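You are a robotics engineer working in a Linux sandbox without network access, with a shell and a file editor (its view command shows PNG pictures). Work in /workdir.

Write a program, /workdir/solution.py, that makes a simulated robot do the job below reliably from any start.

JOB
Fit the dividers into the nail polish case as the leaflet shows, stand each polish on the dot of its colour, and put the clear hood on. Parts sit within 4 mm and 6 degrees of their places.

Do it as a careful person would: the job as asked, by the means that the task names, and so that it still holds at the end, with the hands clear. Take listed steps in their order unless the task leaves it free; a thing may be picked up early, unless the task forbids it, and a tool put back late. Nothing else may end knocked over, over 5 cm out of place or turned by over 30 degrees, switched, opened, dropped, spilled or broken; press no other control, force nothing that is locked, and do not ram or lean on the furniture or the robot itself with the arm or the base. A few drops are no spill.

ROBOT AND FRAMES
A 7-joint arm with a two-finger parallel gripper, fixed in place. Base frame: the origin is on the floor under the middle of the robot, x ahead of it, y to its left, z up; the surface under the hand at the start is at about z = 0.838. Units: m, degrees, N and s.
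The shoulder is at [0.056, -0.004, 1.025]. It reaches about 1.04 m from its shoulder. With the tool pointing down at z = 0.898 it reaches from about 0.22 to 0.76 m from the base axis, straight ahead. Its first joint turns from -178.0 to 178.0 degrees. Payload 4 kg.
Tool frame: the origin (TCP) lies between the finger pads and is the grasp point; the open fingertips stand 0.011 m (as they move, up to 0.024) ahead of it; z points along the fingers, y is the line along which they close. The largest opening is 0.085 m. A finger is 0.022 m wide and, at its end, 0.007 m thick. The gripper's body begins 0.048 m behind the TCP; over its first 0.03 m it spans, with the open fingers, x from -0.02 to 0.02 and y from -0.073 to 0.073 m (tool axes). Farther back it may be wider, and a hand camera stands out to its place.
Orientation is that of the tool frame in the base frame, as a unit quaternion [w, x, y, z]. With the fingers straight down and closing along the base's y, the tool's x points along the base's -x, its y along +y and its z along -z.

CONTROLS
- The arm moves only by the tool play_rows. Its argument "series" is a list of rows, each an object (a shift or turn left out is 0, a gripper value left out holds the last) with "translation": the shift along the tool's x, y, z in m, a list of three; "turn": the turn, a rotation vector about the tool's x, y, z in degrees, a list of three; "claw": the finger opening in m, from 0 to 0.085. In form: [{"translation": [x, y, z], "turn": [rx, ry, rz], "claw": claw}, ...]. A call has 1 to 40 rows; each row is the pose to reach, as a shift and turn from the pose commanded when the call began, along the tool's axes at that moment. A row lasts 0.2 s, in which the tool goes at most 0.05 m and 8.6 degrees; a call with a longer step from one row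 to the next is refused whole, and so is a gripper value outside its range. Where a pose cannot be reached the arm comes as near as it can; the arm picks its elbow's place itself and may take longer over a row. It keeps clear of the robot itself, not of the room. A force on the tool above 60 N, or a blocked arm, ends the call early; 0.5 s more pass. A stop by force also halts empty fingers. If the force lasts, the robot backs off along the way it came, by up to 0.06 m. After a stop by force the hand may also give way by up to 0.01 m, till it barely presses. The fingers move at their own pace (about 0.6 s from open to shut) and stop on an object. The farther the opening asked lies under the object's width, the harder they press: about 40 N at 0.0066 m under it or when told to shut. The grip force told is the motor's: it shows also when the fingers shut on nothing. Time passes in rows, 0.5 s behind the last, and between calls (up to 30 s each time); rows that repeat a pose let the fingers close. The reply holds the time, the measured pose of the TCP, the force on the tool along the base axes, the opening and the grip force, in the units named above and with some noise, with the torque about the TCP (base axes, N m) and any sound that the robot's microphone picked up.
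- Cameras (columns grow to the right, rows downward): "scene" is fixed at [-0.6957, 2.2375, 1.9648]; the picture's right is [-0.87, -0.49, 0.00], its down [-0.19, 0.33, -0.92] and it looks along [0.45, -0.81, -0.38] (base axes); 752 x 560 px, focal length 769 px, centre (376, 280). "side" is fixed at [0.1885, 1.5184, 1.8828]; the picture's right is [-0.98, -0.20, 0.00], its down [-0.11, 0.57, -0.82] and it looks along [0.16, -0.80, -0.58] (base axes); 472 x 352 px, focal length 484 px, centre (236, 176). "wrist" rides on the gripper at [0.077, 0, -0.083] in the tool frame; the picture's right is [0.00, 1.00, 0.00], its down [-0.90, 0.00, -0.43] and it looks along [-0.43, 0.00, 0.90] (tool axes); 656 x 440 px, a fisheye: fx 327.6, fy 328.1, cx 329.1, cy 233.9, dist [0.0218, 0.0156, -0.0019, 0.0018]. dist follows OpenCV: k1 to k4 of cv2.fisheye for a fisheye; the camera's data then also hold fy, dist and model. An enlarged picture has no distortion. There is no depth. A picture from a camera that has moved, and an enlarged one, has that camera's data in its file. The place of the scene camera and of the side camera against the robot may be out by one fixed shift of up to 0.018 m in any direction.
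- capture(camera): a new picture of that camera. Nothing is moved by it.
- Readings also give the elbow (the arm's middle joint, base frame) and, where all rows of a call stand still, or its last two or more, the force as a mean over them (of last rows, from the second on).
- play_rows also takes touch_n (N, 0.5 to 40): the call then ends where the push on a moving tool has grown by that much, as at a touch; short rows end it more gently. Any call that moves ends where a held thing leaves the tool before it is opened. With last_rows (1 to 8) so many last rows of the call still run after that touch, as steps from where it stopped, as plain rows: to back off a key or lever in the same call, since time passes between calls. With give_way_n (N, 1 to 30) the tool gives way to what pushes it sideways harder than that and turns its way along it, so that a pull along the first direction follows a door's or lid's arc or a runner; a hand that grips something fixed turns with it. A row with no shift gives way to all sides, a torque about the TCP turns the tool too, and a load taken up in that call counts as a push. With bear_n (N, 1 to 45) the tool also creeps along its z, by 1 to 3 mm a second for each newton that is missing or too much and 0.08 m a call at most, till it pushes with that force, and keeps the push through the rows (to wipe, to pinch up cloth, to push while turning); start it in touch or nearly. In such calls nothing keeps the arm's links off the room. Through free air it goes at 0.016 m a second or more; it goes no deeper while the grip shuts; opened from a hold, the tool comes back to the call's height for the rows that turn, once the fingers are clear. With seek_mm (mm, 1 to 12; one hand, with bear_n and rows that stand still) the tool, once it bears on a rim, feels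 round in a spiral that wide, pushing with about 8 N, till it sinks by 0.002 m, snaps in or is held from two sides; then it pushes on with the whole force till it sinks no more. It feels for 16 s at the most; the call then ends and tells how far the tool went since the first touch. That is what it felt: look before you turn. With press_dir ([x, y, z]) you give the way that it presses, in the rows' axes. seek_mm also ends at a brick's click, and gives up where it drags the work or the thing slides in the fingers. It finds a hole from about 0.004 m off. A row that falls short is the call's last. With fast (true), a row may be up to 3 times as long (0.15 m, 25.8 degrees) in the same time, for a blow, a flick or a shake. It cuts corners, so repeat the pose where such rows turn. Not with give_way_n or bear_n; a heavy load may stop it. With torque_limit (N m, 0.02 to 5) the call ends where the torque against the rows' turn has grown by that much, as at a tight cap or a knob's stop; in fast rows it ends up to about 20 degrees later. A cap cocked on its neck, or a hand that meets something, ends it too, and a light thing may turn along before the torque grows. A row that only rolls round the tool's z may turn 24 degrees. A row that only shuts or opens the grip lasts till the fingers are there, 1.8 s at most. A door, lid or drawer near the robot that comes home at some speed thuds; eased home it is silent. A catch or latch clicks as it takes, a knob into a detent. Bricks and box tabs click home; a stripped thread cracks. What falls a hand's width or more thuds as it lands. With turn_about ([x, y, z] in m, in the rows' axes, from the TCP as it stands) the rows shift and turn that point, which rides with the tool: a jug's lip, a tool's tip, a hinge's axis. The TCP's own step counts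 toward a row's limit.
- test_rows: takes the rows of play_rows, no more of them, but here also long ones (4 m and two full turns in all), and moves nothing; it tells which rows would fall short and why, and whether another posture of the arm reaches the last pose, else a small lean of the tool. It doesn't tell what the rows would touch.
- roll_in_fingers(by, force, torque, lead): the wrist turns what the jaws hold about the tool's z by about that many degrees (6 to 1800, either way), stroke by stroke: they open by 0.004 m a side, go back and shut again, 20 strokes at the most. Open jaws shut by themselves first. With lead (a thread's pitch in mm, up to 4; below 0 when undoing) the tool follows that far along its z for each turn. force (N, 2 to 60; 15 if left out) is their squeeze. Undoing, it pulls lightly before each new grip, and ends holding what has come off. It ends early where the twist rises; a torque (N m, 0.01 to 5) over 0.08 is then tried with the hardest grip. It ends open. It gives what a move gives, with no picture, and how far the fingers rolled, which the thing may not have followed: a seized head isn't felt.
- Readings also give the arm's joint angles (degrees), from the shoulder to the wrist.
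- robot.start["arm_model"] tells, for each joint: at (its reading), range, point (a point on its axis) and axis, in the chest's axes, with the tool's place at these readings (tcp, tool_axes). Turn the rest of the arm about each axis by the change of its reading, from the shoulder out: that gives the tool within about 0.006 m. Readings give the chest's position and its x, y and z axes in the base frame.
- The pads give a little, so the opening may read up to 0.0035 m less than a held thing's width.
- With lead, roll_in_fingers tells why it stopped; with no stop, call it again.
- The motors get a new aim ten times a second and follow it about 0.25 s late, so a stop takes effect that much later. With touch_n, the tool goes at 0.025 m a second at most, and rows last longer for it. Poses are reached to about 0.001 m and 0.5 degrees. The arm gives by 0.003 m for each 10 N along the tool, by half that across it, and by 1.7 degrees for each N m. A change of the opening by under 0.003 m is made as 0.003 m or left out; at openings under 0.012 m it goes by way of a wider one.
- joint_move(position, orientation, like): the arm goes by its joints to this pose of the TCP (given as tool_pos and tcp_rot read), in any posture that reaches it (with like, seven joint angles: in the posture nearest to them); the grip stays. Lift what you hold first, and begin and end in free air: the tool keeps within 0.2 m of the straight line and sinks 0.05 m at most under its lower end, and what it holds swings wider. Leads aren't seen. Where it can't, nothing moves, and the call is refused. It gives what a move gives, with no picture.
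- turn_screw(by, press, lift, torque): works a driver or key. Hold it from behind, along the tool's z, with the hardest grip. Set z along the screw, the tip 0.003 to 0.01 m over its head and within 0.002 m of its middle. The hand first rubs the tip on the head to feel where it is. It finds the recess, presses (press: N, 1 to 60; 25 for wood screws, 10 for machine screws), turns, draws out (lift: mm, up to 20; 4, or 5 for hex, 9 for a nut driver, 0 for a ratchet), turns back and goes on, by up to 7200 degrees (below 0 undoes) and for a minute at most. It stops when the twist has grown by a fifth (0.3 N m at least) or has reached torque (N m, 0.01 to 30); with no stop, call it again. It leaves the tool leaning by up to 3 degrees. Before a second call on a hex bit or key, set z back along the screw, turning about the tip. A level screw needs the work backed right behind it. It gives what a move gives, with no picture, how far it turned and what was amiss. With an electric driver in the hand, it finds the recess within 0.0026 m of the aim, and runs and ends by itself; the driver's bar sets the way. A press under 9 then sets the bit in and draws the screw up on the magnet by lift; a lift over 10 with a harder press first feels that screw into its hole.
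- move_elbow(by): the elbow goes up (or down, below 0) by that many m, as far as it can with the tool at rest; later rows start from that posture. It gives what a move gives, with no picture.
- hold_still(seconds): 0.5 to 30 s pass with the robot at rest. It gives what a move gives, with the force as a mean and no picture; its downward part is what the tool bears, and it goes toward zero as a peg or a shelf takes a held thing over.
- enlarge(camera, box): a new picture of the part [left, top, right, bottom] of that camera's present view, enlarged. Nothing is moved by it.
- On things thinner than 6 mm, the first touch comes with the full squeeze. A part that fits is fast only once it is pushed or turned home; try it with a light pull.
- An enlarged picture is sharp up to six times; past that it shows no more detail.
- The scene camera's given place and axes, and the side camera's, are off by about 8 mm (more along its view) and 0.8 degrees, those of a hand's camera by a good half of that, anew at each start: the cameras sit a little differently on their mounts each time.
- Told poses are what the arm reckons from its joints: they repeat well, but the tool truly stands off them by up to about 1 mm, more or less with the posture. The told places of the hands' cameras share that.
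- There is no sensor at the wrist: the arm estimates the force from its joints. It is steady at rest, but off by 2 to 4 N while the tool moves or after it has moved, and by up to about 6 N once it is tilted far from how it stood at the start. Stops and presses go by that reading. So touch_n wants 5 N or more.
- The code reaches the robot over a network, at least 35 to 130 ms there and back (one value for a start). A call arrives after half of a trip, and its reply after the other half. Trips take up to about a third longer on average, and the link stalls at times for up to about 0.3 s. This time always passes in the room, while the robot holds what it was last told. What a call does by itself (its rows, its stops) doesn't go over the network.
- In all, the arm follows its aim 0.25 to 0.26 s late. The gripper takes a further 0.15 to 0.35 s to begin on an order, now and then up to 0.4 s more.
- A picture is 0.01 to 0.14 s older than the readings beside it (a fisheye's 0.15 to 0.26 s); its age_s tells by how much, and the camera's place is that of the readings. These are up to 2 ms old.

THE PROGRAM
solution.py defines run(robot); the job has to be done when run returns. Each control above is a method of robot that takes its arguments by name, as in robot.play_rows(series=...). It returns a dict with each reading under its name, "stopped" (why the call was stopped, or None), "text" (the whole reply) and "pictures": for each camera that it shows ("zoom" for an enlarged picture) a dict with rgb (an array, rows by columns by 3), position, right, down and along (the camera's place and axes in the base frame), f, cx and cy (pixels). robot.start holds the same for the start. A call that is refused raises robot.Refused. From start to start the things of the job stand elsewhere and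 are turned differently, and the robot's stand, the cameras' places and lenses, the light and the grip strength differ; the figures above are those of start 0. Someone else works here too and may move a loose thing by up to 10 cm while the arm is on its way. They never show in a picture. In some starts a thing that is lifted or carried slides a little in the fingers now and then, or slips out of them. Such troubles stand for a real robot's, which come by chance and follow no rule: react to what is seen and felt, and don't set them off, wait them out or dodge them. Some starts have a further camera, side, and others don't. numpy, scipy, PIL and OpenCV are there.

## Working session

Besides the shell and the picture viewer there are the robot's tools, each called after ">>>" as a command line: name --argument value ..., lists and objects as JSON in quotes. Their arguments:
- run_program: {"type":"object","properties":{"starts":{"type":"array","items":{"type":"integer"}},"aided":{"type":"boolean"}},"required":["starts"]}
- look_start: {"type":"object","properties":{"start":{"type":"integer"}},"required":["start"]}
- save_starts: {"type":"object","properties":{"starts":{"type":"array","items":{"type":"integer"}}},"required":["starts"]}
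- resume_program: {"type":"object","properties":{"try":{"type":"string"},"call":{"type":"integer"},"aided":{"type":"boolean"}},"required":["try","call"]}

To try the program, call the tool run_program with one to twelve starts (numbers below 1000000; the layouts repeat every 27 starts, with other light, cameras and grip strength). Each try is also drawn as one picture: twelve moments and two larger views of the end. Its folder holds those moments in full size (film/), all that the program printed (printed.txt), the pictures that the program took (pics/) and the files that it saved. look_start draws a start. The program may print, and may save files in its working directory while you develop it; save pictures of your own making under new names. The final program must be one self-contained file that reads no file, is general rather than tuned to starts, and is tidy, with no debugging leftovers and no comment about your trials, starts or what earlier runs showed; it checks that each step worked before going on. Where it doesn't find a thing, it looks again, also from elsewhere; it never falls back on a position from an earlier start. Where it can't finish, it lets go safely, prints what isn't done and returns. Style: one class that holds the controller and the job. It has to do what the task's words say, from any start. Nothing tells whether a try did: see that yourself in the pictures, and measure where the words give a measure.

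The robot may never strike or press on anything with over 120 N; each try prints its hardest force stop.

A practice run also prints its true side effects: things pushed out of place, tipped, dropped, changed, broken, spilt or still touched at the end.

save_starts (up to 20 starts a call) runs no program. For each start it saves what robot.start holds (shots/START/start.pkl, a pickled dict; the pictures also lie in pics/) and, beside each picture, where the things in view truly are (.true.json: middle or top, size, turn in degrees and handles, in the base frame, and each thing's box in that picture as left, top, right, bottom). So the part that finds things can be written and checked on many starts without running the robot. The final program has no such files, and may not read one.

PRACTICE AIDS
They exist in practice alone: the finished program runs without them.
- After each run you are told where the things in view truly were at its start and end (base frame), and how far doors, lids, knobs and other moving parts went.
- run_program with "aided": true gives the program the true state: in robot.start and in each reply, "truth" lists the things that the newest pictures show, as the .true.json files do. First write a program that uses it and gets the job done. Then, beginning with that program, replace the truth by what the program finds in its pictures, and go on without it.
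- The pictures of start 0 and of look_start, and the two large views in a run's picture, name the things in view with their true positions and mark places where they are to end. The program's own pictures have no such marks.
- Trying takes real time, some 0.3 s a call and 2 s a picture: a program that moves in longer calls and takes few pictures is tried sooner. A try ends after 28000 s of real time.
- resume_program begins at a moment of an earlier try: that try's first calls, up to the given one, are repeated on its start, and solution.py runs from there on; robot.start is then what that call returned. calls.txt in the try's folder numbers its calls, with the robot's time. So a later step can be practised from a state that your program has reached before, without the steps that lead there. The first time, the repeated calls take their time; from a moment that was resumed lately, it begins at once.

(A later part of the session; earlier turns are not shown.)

```bash
cd /workdir && cat src/c_find.py
```

```text
# ------------------------------------------------------------------ finding things

def ranked(found):
    """Pairs of a score and a pose, the best first."""
    return sorted(found, key=lambda item: -item[0])


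def patch(half, count, middle=(0.0, 0.0)):
    xs, ys = (np.linspace(-h, h, n) + m for h, n, m in zip(half, count, middle))
    return corners(xs, ys, (0.0,))[:, :2]


def border(half, count=5):
    points = patch(half, (count, count))
    return points[np.any(abs(points) >= np.array(half) - 1e-9, axis=1)]


def outline_of(name):
    if name in DOTS:
        return polish_outline
    if name in LENGTH:
        return lambda eye: divider_outline(eye, name)
    return hood_outline if name == 'hood' else case_outline


def cues_of(name):
    outline = outline_of(name)
    if name in DOTS:
        return [(outline, name, 1.0), (outline, 'edges', 0.6)] + [(collar_outline, 'edges', 1.0)] * (name == 'white')
    if name == 'hood':
        return [(outline, 'tint', 1.0), (outline, 'edges', 0.4), (knob_outline, 'edges', 0.6)]
    return [(outline, 'edges', 1.0)] + [(dots_outline, 'light', 1.0)] * (name == 'case')


def edge_on_cues(kind):
    return [(outline_of(kind), 'edges', 0.3), (lambda eye: divider_ends(eye, kind), 'edges', 5.0)]


def likeness(views, frame, kind, depth=0.003):
    """How well a part's colour fills its outline. As much else is white, the gold collar helps to tell the white bottle."""
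    collar = ramp(contrast(views, frame, collar_outline, 'brass', 0.0015), 0.0, 0.15) if kind == 'white' else 0.0
    return contrast(views, frame, outline_of(kind), 'slate' if kind == 'grey' else kind, depth) * (1 + collar)


def nearest_views(views, point, count):
    showing = [view for view in views if sample(view.clear, project(view, point[None]))[0] > 0.99]
    return sorted(showing, key=lambda view: np.linalg.norm(view.place - point))[:count]


def find_case(views, centre, reach, seated=()):
    pattern = [(colour, FLOOR + 0.034 * (colour in seated), PITCH * np.array([DOTS[colour]]), 0.1) for colour in DOTS]
    pattern += [('white', FLOOR + WALL, border(RIM - 0.002), 0.5), ('dark', FLOOR + WALL, border(RIM - 0.002), -0.3),
                ('dark', FLOOR, border(BASE - 0.003), 0.3), ('dark', FLOOR, patch(PITCH * 1.5, (4, 4)) * 0.9, 0.3)]
    found = []
    for score, x, y, yaw in scan(views, pattern, centre, reach, np.radians(np.arange(0, 360, 3)), 2, 0.003):
        guess = flat_pose(x, y, FLOOR, yaw)
        inside = {name: guess @ seat_of(name) for name in seated if name != 'hood'}
        frame, support = fit([hidden(view, inside) for view in nearest_views(views, guess[:3, 3], 4)], guess,
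                             cues_of('case'), [3, 3, 0.01, 0.01, 0.01, 2.5])
        found.append((score * support, frame))
    return ranked(found)


def find_row(views, case):
    """A frame on the middle line of the polishes' board, level with the case, with y away from the robot."""
    pattern = [('wood', BOARD, border((0.135, 0.075), 7), 1.0), ('wood', BOARD, patch((0.1, 0.04), (5, 3)), 1.0),
               ('wood', BOARD, border((0.155, 0.095), 7), -1.0)]
    _, x, y, yaw = scan(views, pattern, case[:3, 3], 0.4, np.radians(np.arange(0, 180, 3)), 1, 0.006)[0]
    row = flat_pose(x, y, COUNTER, yaw + np.pi * (heading(yaw + np.pi / 2) @ (case[:3, 3] - SHOULDER) < 0))
    return shifted(row, row[:3, 0] * (row[:3, 0] @ (case[:3, 3] - row[:3, 3])))


def fit_hood(views, frame, spreads):
    for spread in spreads:
        frame, support = fit(views, frame, cues_of('hood'), spread, nudged(frame, [0, 0, KNOB_TOP, 0, 0, 0]))
    return support * ramp(contrast(views, frame, knob_outline, 'brass', 0.002), -0.3, 0.3), frame


def find_hood(views, centre, reach):
    top, knob = COUNTER + 0.004 + HOOD[2], COUNTER + KNOB_TOP - 0.002
    pattern = [('brass', knob, patch((0.006, 0.006), (3, 3)), 0.6), ('brass', knob, border((0.025, 0.025), 3), -0.6),
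               ('tint', top, border(HOOD[:2] - 0.006, 6), 2.0), ('tint', top, border(HOOD[:2] + 0.008, 6), -1.5),
               ('tint', top, patch((0.04, 0.04), (2, 2)), 0.5)]
    found = []
    for _, x, y, yaw in scan(views, pattern, centre, reach, np.radians(np.arange(0, 180, 3)), 5, 0.003):
        near = nearest_views(views, np.array([x, y, top]), 3)
        found.append(ranked(fit_hood(near, flat_pose(x, y, COUNTER + 0.004, yaw + turn), [[4, 4, 4, 0.3, 0.3, 3]])
                            for turn in (0, np.pi / 2))[0])
    return ranked(found)


def find_dividers(views, kind, centre, reach, count):
    half = LENGTH[kind] / 2
    pattern = [(kind, BOARD + height, patch((half - 0.004, 0), (12, 1)), 0.5) for height in (0.02, 0.03)]
    pattern += [(kind, BOARD + 0.032, patch((half - 0.004, 0.014), (8, 2)), -0.8),
                (kind, BOARD + 0.03, patch((half + 0.006, 0), (2, 1)), -0.2)]
    found = []
    for _, x, y, yaw in scan(views, pattern, centre, reach, np.radians(np.arange(0, 180, 2)), count):
        near = nearest_views(views, np.array([x, y, BOARD]), 3)
        ground = BOARD if plan_map(near, 'wood', carry(flat_pose(x, y, 0, yaw), ring(0 * UP, 0.03, 12)[:, :3]), BOARD).mean() > 0.15 else COUNTER
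        frame, support = fit(near, flat_pose(x, y, ground, yaw), cues_of(kind), [4, 3, 0.5, 2, 0.1, 2])
        found.append((support * ramp(contrast(near, frame, outline_of(kind), kind, 0.002), -0.1, 0.4), frame))
    return ranked(found)


def lying_polish(middle, angle, ground=COUNTER):
    """The pose of a bottle that lies with its body's middle at this place, its cap toward the angle."""
    return pose(level(middle, ground + 0.0147) - MIDDLE[2] * heading(angle), along(heading(angle)))


def settled(kind, frame):
    """A part's pose made exact where it nearly lies, or a bottle nearly stands, on the counter, a board or the case's floor."""
    middle = carry(frame, MIDDLE)
    for ground in (COUNTER, BOARD, FLOOR):
        if kind in LENGTH:
            if abs(frame[2, 1]) > 0.99 and abs(middle[2] - PLATE / 2 - ground) < 0.0025:
                long_side, face = heading(azimuth(frame[:3, 0])), np.sign(frame[2, 1]) * UP
                axes = np.column_stack([long_side, face, np.cross(long_side, face)])
                return pose(level(middle, ground + PLATE / 2) - axes @ MIDDLE, axes)
        elif tilt_of(frame) < 6 and abs(frame[2, 3] - ground) < 0.0039:
            return flat_pose(*(middle + 0.02 * frame[:3, 2])[:2], ground, 0.0)
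        elif abs(tilt_of(frame) - 90) < 7 and abs(middle[2] - 0.0147 - ground) < 0.004:
            return lying_polish(middle, azimuth(frame[:3, 2]), ground)
    return frame if kind in LENGTH else pose(frame[:3, 3], along(frame[:3, 2]))


def has_fallen(name, frame):
    """Whether a part is a divider that stands neither in the rack, nor in the case, nor on the counter."""
    return kind_of(name) in LENGTH and (tilt_of(frame) > 3 or frame[2, 3] > FLOOR + 0.002)


def doubt_about(name, frame):
    """How far a resting part may be from its known pose, in mm and degrees along and about its own axes."""
    if has_fallen(name, frame):
        return [1.5, 0.5, 1.5, 0.05, 1.5, 0.05] if abs(frame[2, 1]) > 0.9999 else [1.5, 1.5, 1.5, 3, 1.5, 1.5]
    if name not in DOTS:
        return [3, 3, 0.3, 0.1, 0.1, 2] if name == 'hood' else [0.7, 2, 0.05, 1, 0.05, 1.5]
    if tilt_of(frame) < 1:
        return [3, 3, 0.05, 0.01, 0.01, 0.01]
    return [3, 0.3, 4, 0.3, 5, 0.01] if abs(tilt_of(frame) - 90) < 0.1 else [2, 2, 2, 4, 4, 0.01]


def circle(radius, count=8):
    return ring(np.zeros(3), radius, count)[:, :2]


def polish_at(views, colour, spot, ground):
    """The best (score, pose) of a bottle that stands, leans or lies near the spot."""
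    standing = [(colour, ground + 0.016, patch((0.008, 0.008), (3, 3)), 1.0), (colour, ground + 0.016, circle(0.026), -1.0),
                (colour, ground + 0.06, circle(0.003, 4), 0.7), (colour, ground + 0.06, circle(0.02), -0.7)]
    lying = [(colour, ground + 0.015, points, weight) for points, weight in (
        (patch((0.011, 0.01), (3, 3)), 1.0), (patch((0.013, 0.003), (4, 2), (0.038, 0)), 0.8),
        (patch((0.012, 0.022), (3, 2)), -0.7), (patch((0.012, 0.015), (3, 2), (0.04, 0)), -0.7),
        (patch((0.044, 0.005), (2, 3), (0.02, 0)), -0.4))]
    if colour == 'white':
        lying.append(('brass', ground + 0.02, patch((0, 0.004), (1, 3), (0.0215, 0)), 4.0))

    def judged(guess, spread):
        frame, support = fit(views, guess, cues_of(colour), spread)
        return support * likeness(views, frame, colour), frame

    _, x, y, _ = scan(views, standing, spot, 0.03, [0.0], 1)[0]
    found = [judged(flat_pose(x, y, ground, 0.0), [3, 3, 4, 0.01, 0.01, 0.01])]
    _, x, y, yaw = scan(views, lying, spot, 0.03, np.radians(np.arange(0, 360, 10)), 1)[0]
    found.append(judged(lying_polish([x, y], yaw, ground), [3, 4, 3, 0.5, 7, 0.01]))
    tipped = [nudged(found[1][1], [0, 0.02 * pitch - 0.006, 0, pitch, 0, 0]) for pitch in (-0.33, 0.33)]
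    leaning = [judged(frame, [3, 3, 3, 10, 10, 0.01]) for frame in [frame for _, frame in found] + tipped]
    return ranked(found + [(0.8 * score, frame) for score, frame in leaning])[0]


def find_polish(views, colour, centre, reach, others, ground=COUNTER + 0.004):
    step = 0.003
    grid = plan_grid(centre[:2] - reach - 0.03, centre[:2] + reach + 0.03, step)
    paint = blur(plan_map(views, colour, grid, ground + 0.016), 0.005 / step)
    wide = cv2.morphologyEx(paint, cv2.MORPH_OPEN, cv2.getStructuringElement(cv2.MORPH_ELLIPSE, (17, 17)))
    blobs = paint - wide
    for name, frame in others.items():
        half = bounds(name).max(0)[:2] + 0.01 * (name not in DOTS)
        blobs *= np.any(abs(carry(np.linalg.inv(frame), grid + frame[2, 3] * UP)[..., :2]) > half, -1) | (name in DOTS)
    blobs = blur(blobs, 0.005 / step)[10:-10, 10:-10]
    spots = [level(grid[j + 10, i + 10], ground + 0.016) for j, i in peaks(blobs, 12 if colour == 'white' else 4, int(0.04 / step))
             if blobs[j, i] > max(0.25 * blobs.max(), 0.03)]
    return ranked(polish_at(near, colour, spot, ground) for spot in spots if (near := nearest_views(views, spot, 6)))


def painted(view, kind, points):
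    """Above 0 where the view shows a fallen part's colour at the points, below 0 where it shows another."""
    pixels = project(view, points)
    return (sample(layer(view, 'slate' if kind == 'grey' else kind), pixels) - 0.35) * sample(view.clear, pixels)


def overlap(views, kind, middles, axes):
    """For each pose of a part: how much of its silhouette lies on its colour, less how much does not."""
    total = 0.0
    for low, high, radius in solids(kind):
        size = high - low + 1.7 * radius
        spans = [np.linspace(-0.5, 0.5, 2 * min(int(side / 0.012), 8) + 3)[1::2] * side for side in size]
        points = middles[:, None] + ((low + high) / 2 - MIDDLE + corners(*spans)) @ np.swapaxes(axes, 1, 2)
        for view in views:
            area = abs(np.einsum('nij,ni->nj', axes, unit(view.place - middles))) @ (size.prod() / size)
            total += np.sqrt(area) * painted(view, kind, points).mean(1)
    return total


def guess_fallen(views, kind, centre, reach):
    """Rough poses, the best first, of a divider or bottle that may lie any way round near the centre."""
    random = np.random.default_rng(0)
    middles = level(centre, COUNTER) + random.uniform([-reach, -reach, 0.0], [reach, reach, 0.09], (30000, 3))
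    paint = sum(painted(view, kind, middles) + 0.35 for view in views) * random.uniform(0.6, 1, len(middles))
    middles = middles[np.argsort(-paint)[:1500]].repeat(4, 0)
    angles = random.uniform(-np.pi, np.pi, (len(middles), 3)) * [1, 0.1 if kind in LENGTH else 0.5, 1]
    axes = Rotation.from_euler('ZYX', angles).as_matrix()
    merit = overlap(views, kind, middles, axes)
    for step, count in zip(0.8 ** np.arange(12), [80] * 3 + [30] * 9):
        parents = np.argsort(-merit)[:count].repeat(30)
        sway = step * random.standard_normal((len(parents), 6)) * random.uniform(0, 1, (len(parents), 1))
        sway[::30] = 0
        middles = middles[parents] + 0.012 * sway[:, :3]
        axes = axes[parents] @ Rotation.from_rotvec(sway[:, 3:] * ([0.7, 0.25, 0.25] if kind in LENGTH else 0.7)).as_matrix()
        merit = overlap(views, kind, middles, axes) - (middles[:, 2] < COUNTER)
        best = 30 * np.arange(count) + merit.reshape(count, 30).argmax(1)
        middles, axes, merit = middles[best], axes[best], merit[best]
    kept = []
    for k in np.argsort(-merit):
        if all(np.linalg.norm(middles[k] - middles[other]) > 0.008 for other in kept):
            kept.append(k)
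    return [pose(middles[k] - axes[k] @ MIDDLE, axes[k]) for k in kept[:4]]


def improved(found, judged, shaken, retries):
    """The best (score, pose) after more fits that start from the best poses so far, shaken at random."""
    random = np.random.default_rng(0)
    for _ in range(retries):
        _, frame = ranked(found)[random.integers(min(len(found), 3))]
        found.append(judged(shaken(frame, random.standard_normal(8))))
    return ranked(found)[0]


def find_fallen(views, kind, centre, reach, others, retries=40):
    """The best (score, pose) of a divider or bottle in any pose near the centre, also upright in a cell of the case.
    It has to rest on the counter, a board, the rack or one of the other things."""
    masked = [hidden(view, {name: frame for name, frame in others.items() if kind_of(name) == kind}) for view in views]
    balls, widest_gap, found = thing_balls(kind), 0.025 if kind in LENGTH else 0.013, []

    def judged(frame, spreads=([3, 3, 3, 7, 4, 3], [1, 1, 1, 2, 1, 1])):
        for spread in spreads:
            frame, support = fit(views, frame, cues_of(kind), spread, frame @ pose(MIDDLE, np.eye(3)))
        points = carry(frame, balls[:, :3])
        gap = (np.min([points[:, 2] - COUNTER] + [distance_to(*other, points) for other in others.items()], 0) - balls[:, 3]).min()
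        return support * likeness(masked, frame, kind, 0.002) * ramp(gap, -0.01, -0.005) * ramp(gap, widest_gap + 0.005, widest_gap), frame

    def flipped(frame):
        return nudged(frame, [0, 0, WALL, np.pi, 0, 0]) if kind in LENGTH else frame

    def shaken(frame, by):
        frame = flipped(frame) if by[7] > 0.4 else frame
        return shifted(nudged(frame, by[:6] * [0.006, 0.002, 0.002, 0.2, 0.08, 0.02]), 0.008 * by[6] * UP)

    guesses = guess_fallen(masked, kind, centre, reach)
    if kind in LENGTH:
        guesses += [flipped(guess) for guess in guesses] + [frame for _, frame in find_dividers(masked, kind, centre, reach, 2)]
    else:
        guesses += [frame for _, frame in find_polish(masked, kind, centre, reach, others)[:2]]
        if np.linalg.norm(others['case'][:2, 3] - centre[:2]) < reach:
            found = [judged(others['case'] @ seat_of(cell), [[3, 3, 0.05, 0.01, 0.01, 0.01]]) for cell in DOTS]
    return improved([(1.5 * score, frame) for score, frame in found] + [judged(guess) for guess in guesses], judged, shaken, retries)


def find_leaning_hood(views, guess):
    """The best (score, pose) of the hood near a guess, also where it leans on something."""
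    knob = pose(KNOB_TOP * UP, np.eye(3))

    def judged(frame):
        return fit_hood(views, frame, [[5, 5, 6, 4, 4, 4], [1.5, 1.5, 2, 1, 1, 1]])

    def shaken(frame, by):
        return nudged(frame @ knob, by[:6] * [0.008, 0.008, 0.015, 0.15, 0.15, 0.1]) @ np.linalg.inv(knob)

    return improved([judged(nudged(guess, [0, 0, lift, 0, 0, turn])) for lift in (0.0, 0.03) for turn in (0.0, np.pi / 2)], judged, shaken, 60)


def find_held(view, name, frame, width):
    """The pose of a part in the fingers, where it may have slid down or swung, and how well that is borne out."""
    kind, across, clear = kind_of(name), view.tool[:3, 1], view.clear.copy()
    gap = project(view, carry(view.tool, corners((-0.085, 0.03), (-width / 2 - 0.0004, width / 2 + 0.0004), (-0.005, 0.03))))
    cv2.fillConvexPoly(clear, cv2.convexHull(gap.round().astype(np.int32)), 1)
    view, cues = Record(**{**vars(view), 'clear': clear}), cues_of(kind)
    if width == PLATE:
        cues = edge_on_cues(kind)
    elif kind in DOTS:
        cues = [(polish_outline, 'edges', 1.0), (collar_outline, 'edges', 1.0)]
    ahead = unit(np.cross(across, UP))
    pivot = pose(carry(view.tool, (reach_of_tips(width) - 0.01) * UP), np.column_stack([ahead, across, np.cross(ahead, across)]))
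    spread = [0.8, 0.3, 4, 0.2, 3, 3] if name == 'hood' else [0.8, 0.3, 4, 0.2, 1.5, 0.3]
    found = [fit([view], shifted(frame, -drop * UP), cues, spread, pivot) for drop in (0.0, 0.008, 0.014)]
    for swing in np.radians([-20, -10, 10, 20] if kind in DOTS else []):
        guess = nudged(pivot, [0, 0, 0, 0, swing, 0]) @ np.linalg.inv(pivot) @ frame
        fitted, support = fit([view], guess, cues, [4, 0.3, 4, 0.2, 3, 0.3], pivot)
        found.append((fitted, support - 0.1))
    best = max(found, key=lambda item: item[1])
    return best if best[1] > found[0][1] + 0.1 else found[0]
```

```bash
cd /workdir && cat src/d_room.py src/e_arm.py
```

```text
# ------------------------------------------------------------------ free space

def foot_points(view, z):
    """Where each pixel's ray meets the plane at z."""
    rows, columns = view.clear.shape
    x, y = np.meshgrid((np.arange(columns) - view.cx) / view.fx, (np.arange(rows) - view.cy) / view.fy)
    depth = np.ones_like(x)
    if view.dist is not None:
        angle = radius = np.maximum(np.hypot(x, y), 1e-9)
        for _ in range(4):
            angle = radius / np.polyval([*view.dist[::-1], 1.0], angle ** 2)
        depth = radius / np.tan(angle)
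    rays = np.stack([x, y, depth], -1) @ view.axes.T
    return view.place[:2] + rays[..., :2] * (z - view.place[2]) / np.minimum(rays[..., 2:], -1e-3)


def counter_grid(row, step):
    return carry(row, plan_grid((-0.66, -0.36), (0.66, 0.3), step)).astype(np.float32) * np.float32([1, 1, 0])


def grid_index(grid, points):
    steps = (np.array([grid[0, -1], grid[-1, 0]]) - grid[0, 0]) / (np.array(grid.shape[1::-1])[:, None] - 1)
    return (points[..., :2] - grid[0, 0, :2]) @ np.linalg.inv(steps[:, :2])


def grid_lookup(image, grid, points):
    return sample(image, grid_index(grid, points))


def tidied(mask, operation, size):
    return cv2.morphologyEx(mask.astype(np.uint8), operation, np.ones((size, size), np.uint8)) > 0


def mark_ground(views, row):
    """Mark where each view shows the bare counter: there its grain agrees with that in another view."""
    grid = counter_grid(row, 0.0015)
    grains = []
    for view in views:
        pixels = project(view, grid + COUNTER * UP)
        flat = sample(blur(layer(view, 'edges')[..., 0], view.fx / 700), pixels)
        grain = blur(flat, 0.7) - blur(flat, 2.5)
        grain /= np.sqrt(blur(grain * grain, 2.0)) + 0.004
        dx, dy = cv2.Sobel(grain, -1, 1, 0), cv2.Sobel(grain, -1, 0, 1)
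        xx, xy, yy = blur(dx * dx, 3.0), blur(dx * dy, 3.0), blur(dy * dy, 3.0)
        grains.append(grain * (np.hypot(xx - yy, 2 * xy) < 0.85 * (xx + yy)) * (sample(view.clear, pixels) > 0.99))
    for view, grain in zip(views, grains):
        match = np.zeros_like(grain)
        for other, other_grain in zip(views, grains):
            if np.linalg.norm(view.place - other.place) > 0.03:
                match = np.maximum(match, blur(grain * other_grain, 3.0))
        bare = tidied(tidied(match > 0.4, cv2.MORPH_OPEN, 7), cv2.MORPH_CLOSE, 7)
        plain = ramp(hsv_of(view)[1], 0.35, 0.25)
        view.ground, view.token = grid_lookup(bare, grid, foot_points(view, COUNTER)) * plain > 0.5, object()


def bare_counter(view, row):
    """Where a view shows the counter. Where its grain is burnt out, the gaps between the marked patches
    and the stretch in front of the case count as well."""
    ground = layer(view, 'ground') > 0.5
    aside, back = np.moveaxis((foot_points(view, COUNTER) - row[:2, 3]) @ row[:2, :2], -1, 0)
    burnt = (blur(view.rgb, 2).max(-1) > 245) & (hsv_of(view)[1] < 0.3) & (view.balance.min() < 1 / 250)
    return ground | burnt & (tidied(ground, cv2.MORPH_CLOSE, 71) | (abs(aside - 0.05) < 0.35) & (back < -0.05))


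def kind_of(name):
    return name.split()[0]


def solids(name):
    """A thing as boxes (low, high, 0) and rounded rods (end, end, radius) in its own axes."""
    kind = kind_of(name)
    if kind in DOTS:
        return [(0.011 * UP, 0.021 * UP, 0.0155), (0.035 * UP, 0.066 * UP, 0.0085)]
    if kind in LENGTH:
        half = np.array([LENGTH[kind], PLATE]) / 2
        return [(level(-half, 0.0), level(half, WALL), 0)]
    if kind == 'hood':
        return [(level(-HOOD, 0.0), HOOD, 0), (HOOD[2] * UP, (KNOB_TOP - 0.008) * UP, KNOB + 0.001)]
    if kind == 'rack':
        return [(np.array([x - 0.005, -0.008, 0.0]), np.array([x + 0.005, 0.008, 0.012]), 0) for x in (-0.04, 0.04)]
    if kind == 'bump':
        return [(np.array([-0.011, -0.004, 0.0]), np.array([0.011, 0.004, 0.003]), 0)]
    inner = RIM - PLATE
    walls = [(-RIM, [-inner[0], RIM[1]]), ([inner[0], -RIM[1]], RIM), (-RIM, [RIM[0], -inner[1]]), ([-RIM[0], inner[1]], RIM)]
    return [(level(-BASE, -0.012), level(BASE, 0.0), 0)] + [(level(a, 0.0), level(b, WALL), 0) for a, b in walls]


def distance_to(name, frame, points):
    local, gaps = carry(np.linalg.inv(frame), points), []
    for low, high, radius in solids(name):
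        beyond = np.maximum(low - local, local - high)
        gaps.append(np.linalg.norm(np.maximum(beyond, 0), axis=-1) + np.minimum(beyond.max(-1), 0) - radius)
    return np.min(gaps, 0)


def bounds(name, margin=0.0):
    parts = solids(name)
    low, high = np.min([a - r for a, _, r in parts], 0), np.max([b + r for _, b, r in parts], 0)
    return corners(*zip(low - margin, high + margin))


def hidden(view, things):
    """The view without the parts of it that these things cover."""
    clear = view.clear.copy()
    for name, frame in things.items():
        for low, high, radius in solids(name):
            pixels = project(view, carry(frame, corners(*zip(low - radius - 0.001, high + radius + 0.001))))
            cv2.fillConvexPoly(clear, cv2.convexHull(np.clip(pixels, -2e4, 2e4).astype(np.int32)), 0)
    return Record(**{**vars(view), 'clear': clear})


def thing_balls(name):
    """A thing as balls (x, y, z, radius) in its own axes."""
    balls = []
    for low, high, radius in solids(name):
        spans = [np.linspace(a, b, 1 + int((b - a) / 0.03) + (b - a > 0.005)) if radius else
                 np.linspace(a + 0.002, b - 0.002, 1 + int((b - a) / 0.025)) for a, b in zip(low, high)]
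        balls += [[*point, radius or 0.002] for point in corners(*spans)]
    return np.array(balls)


def hand_balls(opening):
    """The gripper, its camera and the wrist as balls (x, y, z, radius) in the tool's axes."""
    y, tip = opening / 2, reach_of_tips(opening)
    pivot = np.array([0.007, y + 0.0255, tip - 0.051, 0.008])
    knee = np.array([0.008, 0.0555 + 0.08 * opening, -0.064 - 0.28 * opening, 0.009])
    quarter = [[0.0095, y + 0.0015, tip - 0.0015, 0.0015], [0.0095, y + 0.006, tip - 0.0015, 0.0015],
               *([0.006, y + 0.003 + back / 7, tip - back, 0.005] for back in np.arange(0.006, 0.04, 0.008)),
               [0.005, y + 0.013, tip - 0.043, 0.008], [0.012, y + 0.007, tip - 0.046, 0.008],
               pivot, (pivot + knee) / 2, knee, [0.012, 0.02, -0.072, 0.014]]
    middle = [[0, 0.014, -0.098, 0.03], [0.082, 0.008, -0.094, 0.024], [0.062, 0.024, -0.165, 0.027]]
    single = [[0.05, 0, -0.112, 0.02], [-0.043, 0, -0.107, 0.023],
              *([0, 0, -back, 0.045] for back in (0.135, 0.17, 0.21, 0.26, 0.31))]
    return np.vstack([np.array(quarter) * [i, j, 1, 1] for i in (-1, 1) for j in (-1, 1)]
                     + [np.array(middle) * [1, j, 1, 1] for j in (-1, 1)] + [single])


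def new_room(row):
    """An unexplored map of the space over the counter. Its near side and its top count as free."""
    step = 0.006
    grid = counter_grid(row, step)
    heights = COUNTER + step * np.arange(2, 54)
    back = (grid - row[:3, 3]) @ row[:3, 1]
    near = (back < -0.19) | (np.linalg.norm(grid[..., :2] - SHOULDER[:2], axis=-1) < 0.36)
    return Record(row=row, step=step, grid=grid, heights=heights, free=near | (back < 0.17) & (heights[:, None, None] > 1.125),
                  wall=back > 0.17, counter=np.zeros(near.shape, bool), board=np.zeros(near.shape, bool), gaps=None, fixed={})


def carve(room, views, things):
    """Free the space through which the views see the counter, a board or a thing of the job."""
    grid = room.grid
    boards = plan_map(views, 'wood', grid, BOARD) > 0.35
    for name, frame in things.items():
        if abs(frame[2, 3] - BOARD) < 0.002 and tilt_of(frame) < 5:
            boards |= distance_to(name, frame, grid + (BOARD + 0.015) * UP) < 0.008
    room.board |= tidied(tidied(tidied(boards, cv2.MORPH_OPEN, 3), cv2.MORPH_CLOSE, 9), cv2.MORPH_OPEN, 9)
    for view in views:
        bare = bare_counter(view, room.row)
        room.counter |= sample(bare, project(view, grid + COUNTER * UP)) > 0.5
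        lowest = np.where(bare, COUNTER, 9).astype(np.float32)
        lowest[(layer(view, 'wood') > 0.25) & (grid_lookup(room.board, grid, foot_points(view, BOARD)) > 0.5)] = COUNTER
        for name, frame in things.items():
            box = carry(frame, bounds(name))
            inside = np.zeros(lowest.shape, np.uint8)
            cv2.fillConvexPoly(inside, cv2.convexHull(np.clip(project(view, box), -2e4, 2e4).astype(np.int32)), 1)
            inside = (inside > 0) & (layer(view, name) > 0.5 if name in DOTS else True)
            lowest[inside] = np.minimum(lowest[inside], box[:, 2].max())
        lowest[view.clear < 0.5] = 9
        lowest = cv2.morphologyEx(lowest, cv2.MORPH_OPEN, np.ones((5, 5), np.uint8))
        for k, z in enumerate(room.heights):
            room.free[k] |= sample(9 - lowest, project(view, grid + z * UP)) > 9 - z
    room.free[room.heights < 0.96] |= room.board
    for name, frame in things.items():
        spot = np.linalg.norm(grid[..., :2] - frame[:2, 3], axis=-1) < 0.14
        points = grid[spot] + room.heights[:, None, None] * UP
        local, box = carry(np.linalg.inv(frame), points), bounds(name, 0.02)
        room.free[:, spot] |= (distance_to(name, frame, points) < 0.014 if name in DOTS or tilt_of(frame) > 5
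                               else np.all((local > box[0]) & (local < box[-1] + UP), -1))
    solid = np.array([tidied(~free, cv2.MORPH_OPEN, 3 if z > COUNTER + 0.04 else 1) for z, free in zip(room.heights, room.free)])
    for k in np.nonzero(room.heights > 1.03)[0]:
        solid[k] &= tidied(solid[k - 1], cv2.MORPH_DILATE, 1 + 2 * (k % 2)) | room.wall
    labels, _ = ndimage.label(solid)
    solid &= (np.bincount(labels.ravel()) > 60)[labels]
    room.gaps = room.step * (ndimage.distance_transform_edt(~solid) - ndimage.distance_transform_edt(solid)).astype(np.float32)


def room_at(room, things, tools, balls):
    """For each pose, the room that its balls have. Surfaces that are known well count as farther off than they are."""
    points = np.swapaxes(tools[:, :3, :3] @ balls[:, :3].T + tools[:, :3, 3:], 1, 2)
    radii = np.broadcast_to(balls[:, 3], points.shape[:2])
    gap = 5 * (points[..., 2] - radii - COUNTER)
    if room is not None:
        index = [(points[..., 2] - room.heights[0]) / room.step, *np.moveaxis(grid_index(room.grid, points), -1, 0)[::-1]]
        gap = np.minimum(gap - 5 * (BOARD - COUNTER) * (grid_lookup(room.board, room.grid, points) > 0.3),
                         ndimage.map_coordinates(room.gaps, index, order=1, mode='nearest') - radii)
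        things = {**room.fixed, **things}
    for name, frame in things.items():
        close = np.linalg.norm(points - frame[:3, 3], axis=-1) < (0.14 if name in DOTS else 0.2)
        gap[close] = np.minimum(gap[close], 1.7 * (distance_to(name, frame, points[close]) - radii[close]))
    return gap.min(1)


def free_spots(room, things, frame, name, count):
    """Shifts that bring a thing to the barest stretches of the counter within easy reach, the nearer the better."""
    bare = tidied(room.counter, cv2.MORPH_CLOSE, 7) & ~room.board & np.all(room.gaps[:12] > 0, 0)
    for other, place in things.items():
        hull = grid_index(room.grid, carry(place, bounds(other)))
        bare = cv2.fillConvexPoly(bare.astype(np.uint8), cv2.convexHull(hull.round().astype(np.int32)), 0) > 0
    margins = ndimage.distance_transform_edt(np.pad(bare, 1))[1:-1, 1:-1] * room.step
    spots = room.grid[::2, ::2]
    foot = carry(frame, corners(*np.linspace(bounds(name)[0], bounds(name)[-1], 4).T)) - frame[:3, 3]
    margin = grid_lookup(margins, room.grid, spots[:, :, None] + foot).min(-1)
    merit = (np.minimum(margin, 0.07) - 0.3 * np.maximum(abs(np.linalg.norm((spots - SHOULDER)[..., :2], axis=-1) - 0.47) - 0.08, 0)
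             - 0.05 * np.linalg.norm((spots - frame[:3, 3])[..., :2], axis=-1))
    merit[margin < 0.015] = -1
    return [level(spots[j, i] - frame[:3, 3], 0.0) for j, i in peaks(merit, count, 7) if merit[j, i] > -1]


# ------------------------------------------------------------------ the arm

SHOULDER = np.array([0.06, 0.0, 1.025])
UPPER_ARM, FOREARM, HAND = 0.421, 0.3145, 0.3095


def joints_for(tools):
    """The joint angles, in degrees, that reach a pose, or each of several, with the elbow up."""
    x, y, z = (tools[..., :3, 3] - HAND * tools[..., :3, 2] - SHOULDER).T
    bend = np.arccos(np.clip((x * x + y * y + z * z - UPPER_ARM ** 2 - FOREARM ** 2) / (2 * UPPER_ARM * FOREARM), -1, 1))
    lift = np.arctan2(np.hypot(x, y), z) - np.arctan2(FOREARM * np.sin(bend), UPPER_ARM + FOREARM * np.cos(bend))
    forearm = Rotation.from_euler('ZY', np.stack([np.arctan2(y, x), lift + bend], -1))
    rest = forearm.inv().as_matrix() @ tools[..., :3, :3]
    return np.degrees([np.arctan2(y, x), lift, 0 * x, bend, -np.arctan2(rest[..., 1, 2], rest[..., 0, 2]),
                       np.arccos(np.clip(rest[..., 2, 2], -1, 1)), -np.arctan2(-rest[..., 2, 1], rest[..., 2, 0])])


def slack(tools):
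    """How many degrees the nearest joint keeps from an awkward angle; below 0 the pose is out of reach."""
    first, _, _, elbow, roll, wrist, twist = joints_for(tools)
    return np.min([150 - abs(first), elbow - 16, 140 - elbow, 120 - abs(roll), wrist - 14, 113 - wrist, 160 - abs(twist)], 0)


def straight(start, end, step=0.04, turn=7.0):
    change = turn_of(start[:3, :3].T @ end[:3, :3])
    shift = end[:3, 3] - start[:3, 3]
    count = int(max(np.linalg.norm(shift) / step, np.degrees(np.linalg.norm(change)) / turn)) + 1
    return [pose(start[:3, 3] + part * shift, start[:3, :3] @ spin(part * change))
            for part in np.arange(1, count + 1) / count]


def swung(start, end, step=0.04):
    """Poses round the arm's base from start to end, on which the last joint never has to wrap."""
    def terms(tool):
        offset = tool[:3, 3] - SHOULDER
        return np.array([azimuth(offset), np.hypot(*offset[:2]), offset[2], joints_for(tool)[6],
                         *(tool[:3, 2] @ spin(azimuth(offset) * UP))])

    first, last = terms(start), terms(end)
    marks = [start]
    for part in np.arange(1, 60) / 60:
        angle, radius, height, twist, *way = first + part * (last - first)
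        tool = pose(SHOULDER + radius * heading(angle) + height * UP, spin(angle * UP) @ along(unit(np.array(way))))
        marks.append(nudged(tool, [0, 0, 0, 0, 0, np.radians(joints_for(tool)[6] - twist)]))
    marks.append(end)
    effort = np.cumsum([max(np.linalg.norm(b[:3, 3] - a[:3, 3]) / step,
                            np.degrees(np.linalg.norm(turn_of(a[:3, :3].T @ b[:3, :3]))) / 7.0)
                        for a, b in zip(marks, marks[1:])])
    count = int(effort[-1]) + 1
    poses = []
    for at in np.interp(np.arange(1, count + 1) / count * effort[-1], [0, *effort], np.arange(61))[:-1]:
        a, b = marks[int(at)], marks[int(at) + 1]
        poses.append(pose(a[:3, 3] + at % 1 * (b[:3, 3] - a[:3, 3]),
                          a[:3, :3] @ spin(at % 1 * turn_of(a[:3, :3].T @ b[:3, :3]))))
    return poses + [end]


def eye_pose(place, yaw, lean):
    """The tool's pose that puts the camera at a place; yaw counts from the arm's own direction."""
    axes = hand_axes(azimuth(place - SHOULDER) + np.radians(yaw), np.radians(lean))
    return pose(place - axes @ CAMERA, axes)
```

```bash
cd /workdir && cat src/e_plan.py
```

```text
# ------------------------------------------------------------------ planning

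SPARE = 0.014
TIGHT = 0.2


def seat_of(name):
    """Where a part belongs, in the case's axes."""
    kind, side = kind_of(name), 1 if name.endswith('1') else -1
    if kind in DOTS:
        return flat_pose(*PITCH * DOTS[kind], 0.0, 0.0)
    if kind == 'grey':
        return flat_pose(0.0, side * SLOT['brown'], 0.0, 0.0)
    return flat_pose(side * SLOT['grey'], 0.0, 0.0, np.pi / 2) if kind == 'brown' else np.eye(4)


def rise_of(name):
    """How high over a place a part is brought before it is lowered."""
    return 0.075 if kind_of(name) in LENGTH else 0.09


def turns_of(name, frame):
    """The turns about its own z that leave a part the same."""
    count = 2 if name not in DOTS else 24 if tilt_of(frame) < 10 else 72
    return np.array([flat_pose(0, 0, 0, 2 * np.pi * k / count) for k in range(count)])


def grasp_at(point, width, inset, axes, cost, dip=0.0):
    """A way to hold a part, with the fingertips by inset beyond a point of it; they go on by dip till they touch down."""
    return Record(tool=pose(point - (reach_of_tips(width) - inset) * axes[:, 2], axes), width=width, cost=cost, dip=dip)


def grasps_of(name, frame):
    """Ways to hold a part, with the tool's pose in the part's axes."""
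    def leaning(lean, yaw=0):
        return hand_axes(np.radians(yaw), np.radians(lean))

    if name == 'hood':
        return [grasp_at((KNOB_TOP - 0.009) * UP, 2 * KNOB, 0.010 - abs(lean) / 7000, leaning(lean, yaw), 0.0)
                for yaw in range(0, 180, 15) for lean in range(-40, 41, 10)]
    if has_fallen(name, frame):
        by_faces = [grasp_at(np.array([x, 0, WALL]), PLATE, inset, leaning(lean), 40 * abs(x) - 60 * inset, 0.0015)
                    for x in (-0.04, 0.0, 0.04) for lean in range(-30, 31, 10) for inset in (0.018, 0.013, 0.008)]
        return by_faces + [grasp_at(MIDDLE + [x, 0, 0], WALL, -abs(lean) / 5300, spin([np.pi / 2, 0, 0]) @ leaning(lean, yaw),
                                    30 * abs(x) + abs(lean) / 5, 0.002) for lean in (0, -18, 18) for yaw in (0, 180)
                           for x in np.linspace(-1, 1, 7 if lean else 15) * (LENGTH[kind_of(name)] / 2 - (0.012 if lean else 0.003))]
    if name not in DOTS:
        return [grasp_at((WALL - 0.008) * UP, PLATE, inset, leaning(lean), -60 * inset)
                for lean in range(-30, 31, 5) for inset in (0.014, 0.009, 0.004)]
    widest = 45 if tilt_of(frame) < 10 else 130
    grasps = [grasp_at(height * UP, width, inset, leaning(lean), cost - 60 * inset) for lean in range(-widest, widest + 1, 5)
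              for height, width, cost in ((0.058, 0.016, 0.0), (0.016, 0.0296, 0.3)) for inset in (0.010, 0.007, 0.004)]
    if tilt_of(frame) > 45:
        grasps += [grasp_at(0.007 * UP, 0.0296, 0.005, leaning(side * lean), 0.6) for side in (-1, 1) for lean in range(115, 181, 5)]
        grasps += [grasp_at(TALL / 2 * UP, TALL, inset, spin([side * np.pi / 2, 0, 0]), 2.0 - 60 * inset)
                   for side in (-1, 1) for inset in (0.007, 0.004)]
    return grasps


def ease_of(room, things, name, frame, tools, rises, width):
    """How easily the open hand comes down its rise to each pose on a part: 1 is with comfort, 0 means touching."""
    balls = hand_balls(width + SPARE) + [0, 0, reach_of_tips(width) - reach_of_tips(width + SPARE), 0]
    others = {other: place for other, place in things.items() if other != name}
    ease = np.minimum(slack(tools) / 6, 3.0)
    for part in (0.0, 1.0, 0.5, 0.25, 0.75, 0.12):
        alive = ease > TIGHT
        if alive.any():
            raised = tools[alive]
            raised[:, :3, 3] += part * rises[alive]
            ease[alive] = np.min([ease[alive], slack(raised) / 6, room_at(room, others, raised, balls) / 0.01,
                                  3.0 * (room_at(None, {name: frame}, raised, balls) > (0.003 if width == TALL else 0.007))], 0)
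    return ease


def best_turns(room, things, name, frame, grasps, slanting=False):
    """For each grasp of a part at this pose: the best merit, its ease, and the turn of the part that gives it.
    The hand comes straight down or, slanting, along its fingers."""
    turns, found = turns_of(name, frame), []
    for grasp in grasps:
        tools = frame @ turns @ grasp.tool
        rises = -0.12 * tools[:, :3, 2] if slanting else np.tile(rise_of(name) * UP, (len(tools), 1))
        ease = ease_of(room, things, name, frame, tools, rises, grasp.width)
        awkward = (np.degrees(np.arccos(np.clip(-tools[:, 2, 2], -1, 1))) / 35) ** 1.5 + (joints_for(tools)[6] / 130) ** 2
        merit = 10 * np.minimum(ease, 1) + np.minimum(ease, 2) - awkward - 2 * slanting
        k = np.argmax(merit)
        found.append(Record(grasp=grasp, merit=merit[k], ease=ease[k], turn=turns[k], rise=rises[k]))
    return [option for option in found if option.ease > TIGHT]


def plan_move(room, things, name, goals, slanting=False):
    """The best way to take a part to one of the goals, given as (pose, cost), or None."""
    grasps = grasps_of(name, things[name])
    picks = {id(pick.grasp): pick for pick in best_turns(room, things, name, things[name], grasps, slanting)}
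    plans = []
    for goal, cost in goals:
        for put in best_turns(room, things, name, goal, [pick.grasp for pick in picks.values()]):
            pick = picks[id(put.grasp)]
            plans.append(Record(name=name, grasp=put.grasp, pick=pick.turn, rise=pick.rise, put=put.turn, goal=goal, pick_ease=pick.ease,
                                ease=min(pick.ease, put.ease), merit=pick.merit + put.merit - cost - put.grasp.cost))
    return best_of(plans)


def ease_in(plan):
    return plan.ease if plan else 0.0


def best_of(plans):
    return max(filter(None, plans), key=lambda plan: plan.merit, default=None)


def resting_places(room, things, name):
    """Goals on the bare counter: upright, or for a lying bottle also lying another way."""
    frame, others = things[name], {other: place for other, place in things.items() if other != name}
    upright = flat_pose(*frame[:2, 3], COUNTER, azimuth(frame[:3, 0]))
    goals = [(shifted(upright, shift), 1.5 + 3 * np.linalg.norm(shift)) for shift in free_spots(room, others, upright, name, 4)]
    if tilt_of(frame) > 45:
        for turn in (-np.pi / 2, np.pi / 2):
            lying = lying_polish(frame[:3, 3], azimuth(frame[:3, 3] - SHOULDER) + turn)
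            goals += [(shifted(lying, shift), 8.0) for shift in free_spots(room, others, lying, name, 1)]
    return goals


def ledges_of(hood):
    """Poses in which a divider lies flat on the hood, its top edge standing out so far that its faces can be pinched."""
    outs = [heading(k * np.pi / 2) for k in range(4)]
    return [hood @ pose(out * (abs(out) @ HOOD + 0.014 - WALL) + (HOOD[2] + PLATE / 2) * UP,
                        np.column_stack([np.cross(UP, out), UP, out])) for out in outs]


def plan_rescue(room, things, name, seat):
    """The next move for a fallen divider: by its faces to its seat, else by its edges onto the hood,
    which may first have to go to a place with room beside it."""
    def onward(there):
        return plan_move(room, there, name, [(seat, 0.0)], slanting=True)

    def laying(hood, least):
        there = {**things, 'hood': hood}
        nexts = [(ledge, onward({**there, name: ledge})) for ledge in ledges_of(hood)]
        move = plan_move(room, there, name, [(ledge, -then.merit) for ledge, then in nexts if ease_in(then) > least], slanting=True)
        return move and Record(**{**vars(move), 'ease': move.pick_ease})

    plan = onward(things)
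    if ease_in(plan) > 0.35 or 'hood' not in things:
        return plan
    plan = max(plan, laying(things['hood'], 0.55), key=ease_in)
    if ease_in(plan) > 0.35 or things[name][2, 3] > COUNTER + HOOD[2]:
        return plan
    for hood, _ in resting_places(room, things, 'hood'):
        if np.linalg.norm((hood - things['hood'])[:3, 3]) > 0.02 and ease_in(laying(hood, 0.65)) > ease_in(plan) + 0.22:
            return plan_move(room, things, 'hood', [(hood, 0.0)]) or plan
    return plan


def plan_shove(room, things, name):
    """The best way to slide a fallen divider lengthwise into the open with the shut fingers, or None."""
    frame, others = things[name], {other: place for other, place in things.items() if other != name}
    half, balls, plans = LENGTH[kind_of(name)] / 2, thing_balls(name), []
    for sign, length in product((-1, 1), (0.03, 0.06, 0.09, 0.12)):
        way = sign * heading(azimuth(frame[:3, 0]))
        slid = np.array([shifted(frame, part * length * way + 0.008 * UP) for part in np.linspace(0, 1, 40)])
        gaps, ending = room_at(room, others, slid, balls), carry(np.linalg.inv(room.row), slid[-1, :3, 3])
        if gaps.min() < min(gaps[0], 0.0) - 0.003 or ending[1] < -0.2:
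            continue
        over = carry(slid[-1], MIDDLE) + reach_of_tips(WALL) * UP
        hands = np.array([pose(over, hand_axes(azimuth(way) + yaw)) for yaw in (0, np.pi)])
        leeway = np.minimum(room_at(room, others, hands, hand_balls(WALL + SPARE)), 0.68 - np.linalg.norm((over - SHOULDER)[:2]))
        gain = 100 * np.clip(leeway.max(), -0.02, 0.02) + 4 * length
        for height, aside, yaw in product((0.005, 0.011, 0.017, 0.029), (-0.007, 0.0, 0.007), np.arange(4) * np.pi / 2):
            end = carry(frame, np.array([-sign * half, 0.0, height])) + aside * np.cross(UP, way)
            start = pose(end - 0.02 * way + reach_of_tips(0.0) * UP, hand_axes(azimuth(way) + yaw))
            tools = np.array([shifted(start, part * shift) for shift in (0.09 * UP, (length + 0.01) * way) for part in np.linspace(0, 1, 12)])
            ease = min(slack(tools).min() / 6, room_at(room, others, tools, hand_balls(0.0)).min() / 0.01, 1.0)
            plans.append(Record(start=start, shift=(length + 0.01) * way, ease=ease,
                                merit=ease + gain - 20 * (abs(height - WALL / 2) + abs(aside))))
    return best_of([plan for plan in plans if plan.ease > TIGHT])


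def plan_way(room, things, name, seat):
    """The best plan that brings a part to its seat, if one is given, or else to a better place on the counter."""
    if has_fallen(name, things[name]):
        return plan_rescue(room, things, name, seat)
    goals = [] if seat is None else [(seat, 0.0)]
    plan = plan_move(room, things, name, goals) if goals else None
    if not goals or name in DOTS and ease_in(plan) < 1:
        goals += resting_places(room, things, name)
        plan = plan_move(room, things, name, goals)
    if name in DOTS and ease_in(plan) < 0.8:
        plan = best_of([plan, plan_move(room, things, name, goals, slanting=True)])
    return plan


def plan_route(room, things, start, end, balls):
    """The lowest way from start to end on which the balls keep clear of everything, and its ease."""
    def drawn_in(tool, z, radius):
        offset = level(tool[:3, 3] - SHOULDER, 0.0)
        return pose(level(SHOULDER + unit(offset) * min(np.linalg.norm(offset), radius), z), tool[:3, :3])

    def upright(tool):
        turn = np.arccos(np.clip(-tool[2, 2], -1, 1)) * unit(np.cross(tool[:3, 2], -UP))
        return pose(tool[:3, 3], spin(turn) @ tool[:3, :3])

    ends = np.array([start, end])
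    room_at_ends, leeway = room_at(room, things, ends, balls) - 0.002, min(slack(ends).min() - 3, 3)
    routes = []
    for lift, radius, levelled in product((0.0, 0.013, 0.03, 0.06, 0.11, 0.18), (1.0, 0.58, 0.48), (False, True)):
        heights = np.maximum(ends[:, 2, 3], min(ends[:, 2, 3].min() + lift, 1.18))
        first, last = (drawn_in(tool, z, radius) for tool, z in zip(ends, heights))
        stops = [first, upright(first), upright(last), last] if levelled else [first, last]
        path = straight(start, first) + [tool for a, b in zip(stops, stops[1:]) for tool in [a] + swung(a, b)]
        path += [last] + straight(last, end)
        dense = np.array([tool for a, b in zip([start] + path, path) for tool in straight(a, b, 0.012, 3.0)])
        wanted = np.minimum(0.035, np.min(room_at_ends + 0.25 * np.linalg.norm(dense[:, None, :3, 3] - ends[:, :3, 3], axis=-1), 1))
        ease = 1 + min(np.min((room_at(room, things, dense, balls) - wanted) / np.maximum(wanted, 0.01)),
                       (slack(dense).min() - leeway) / 8)
        routes.append((min(ease, 1) - 0.01 * len(routes), path))
        if ease >= 0.95:
            break
    return max(routes, key=lambda route: route[0])
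```

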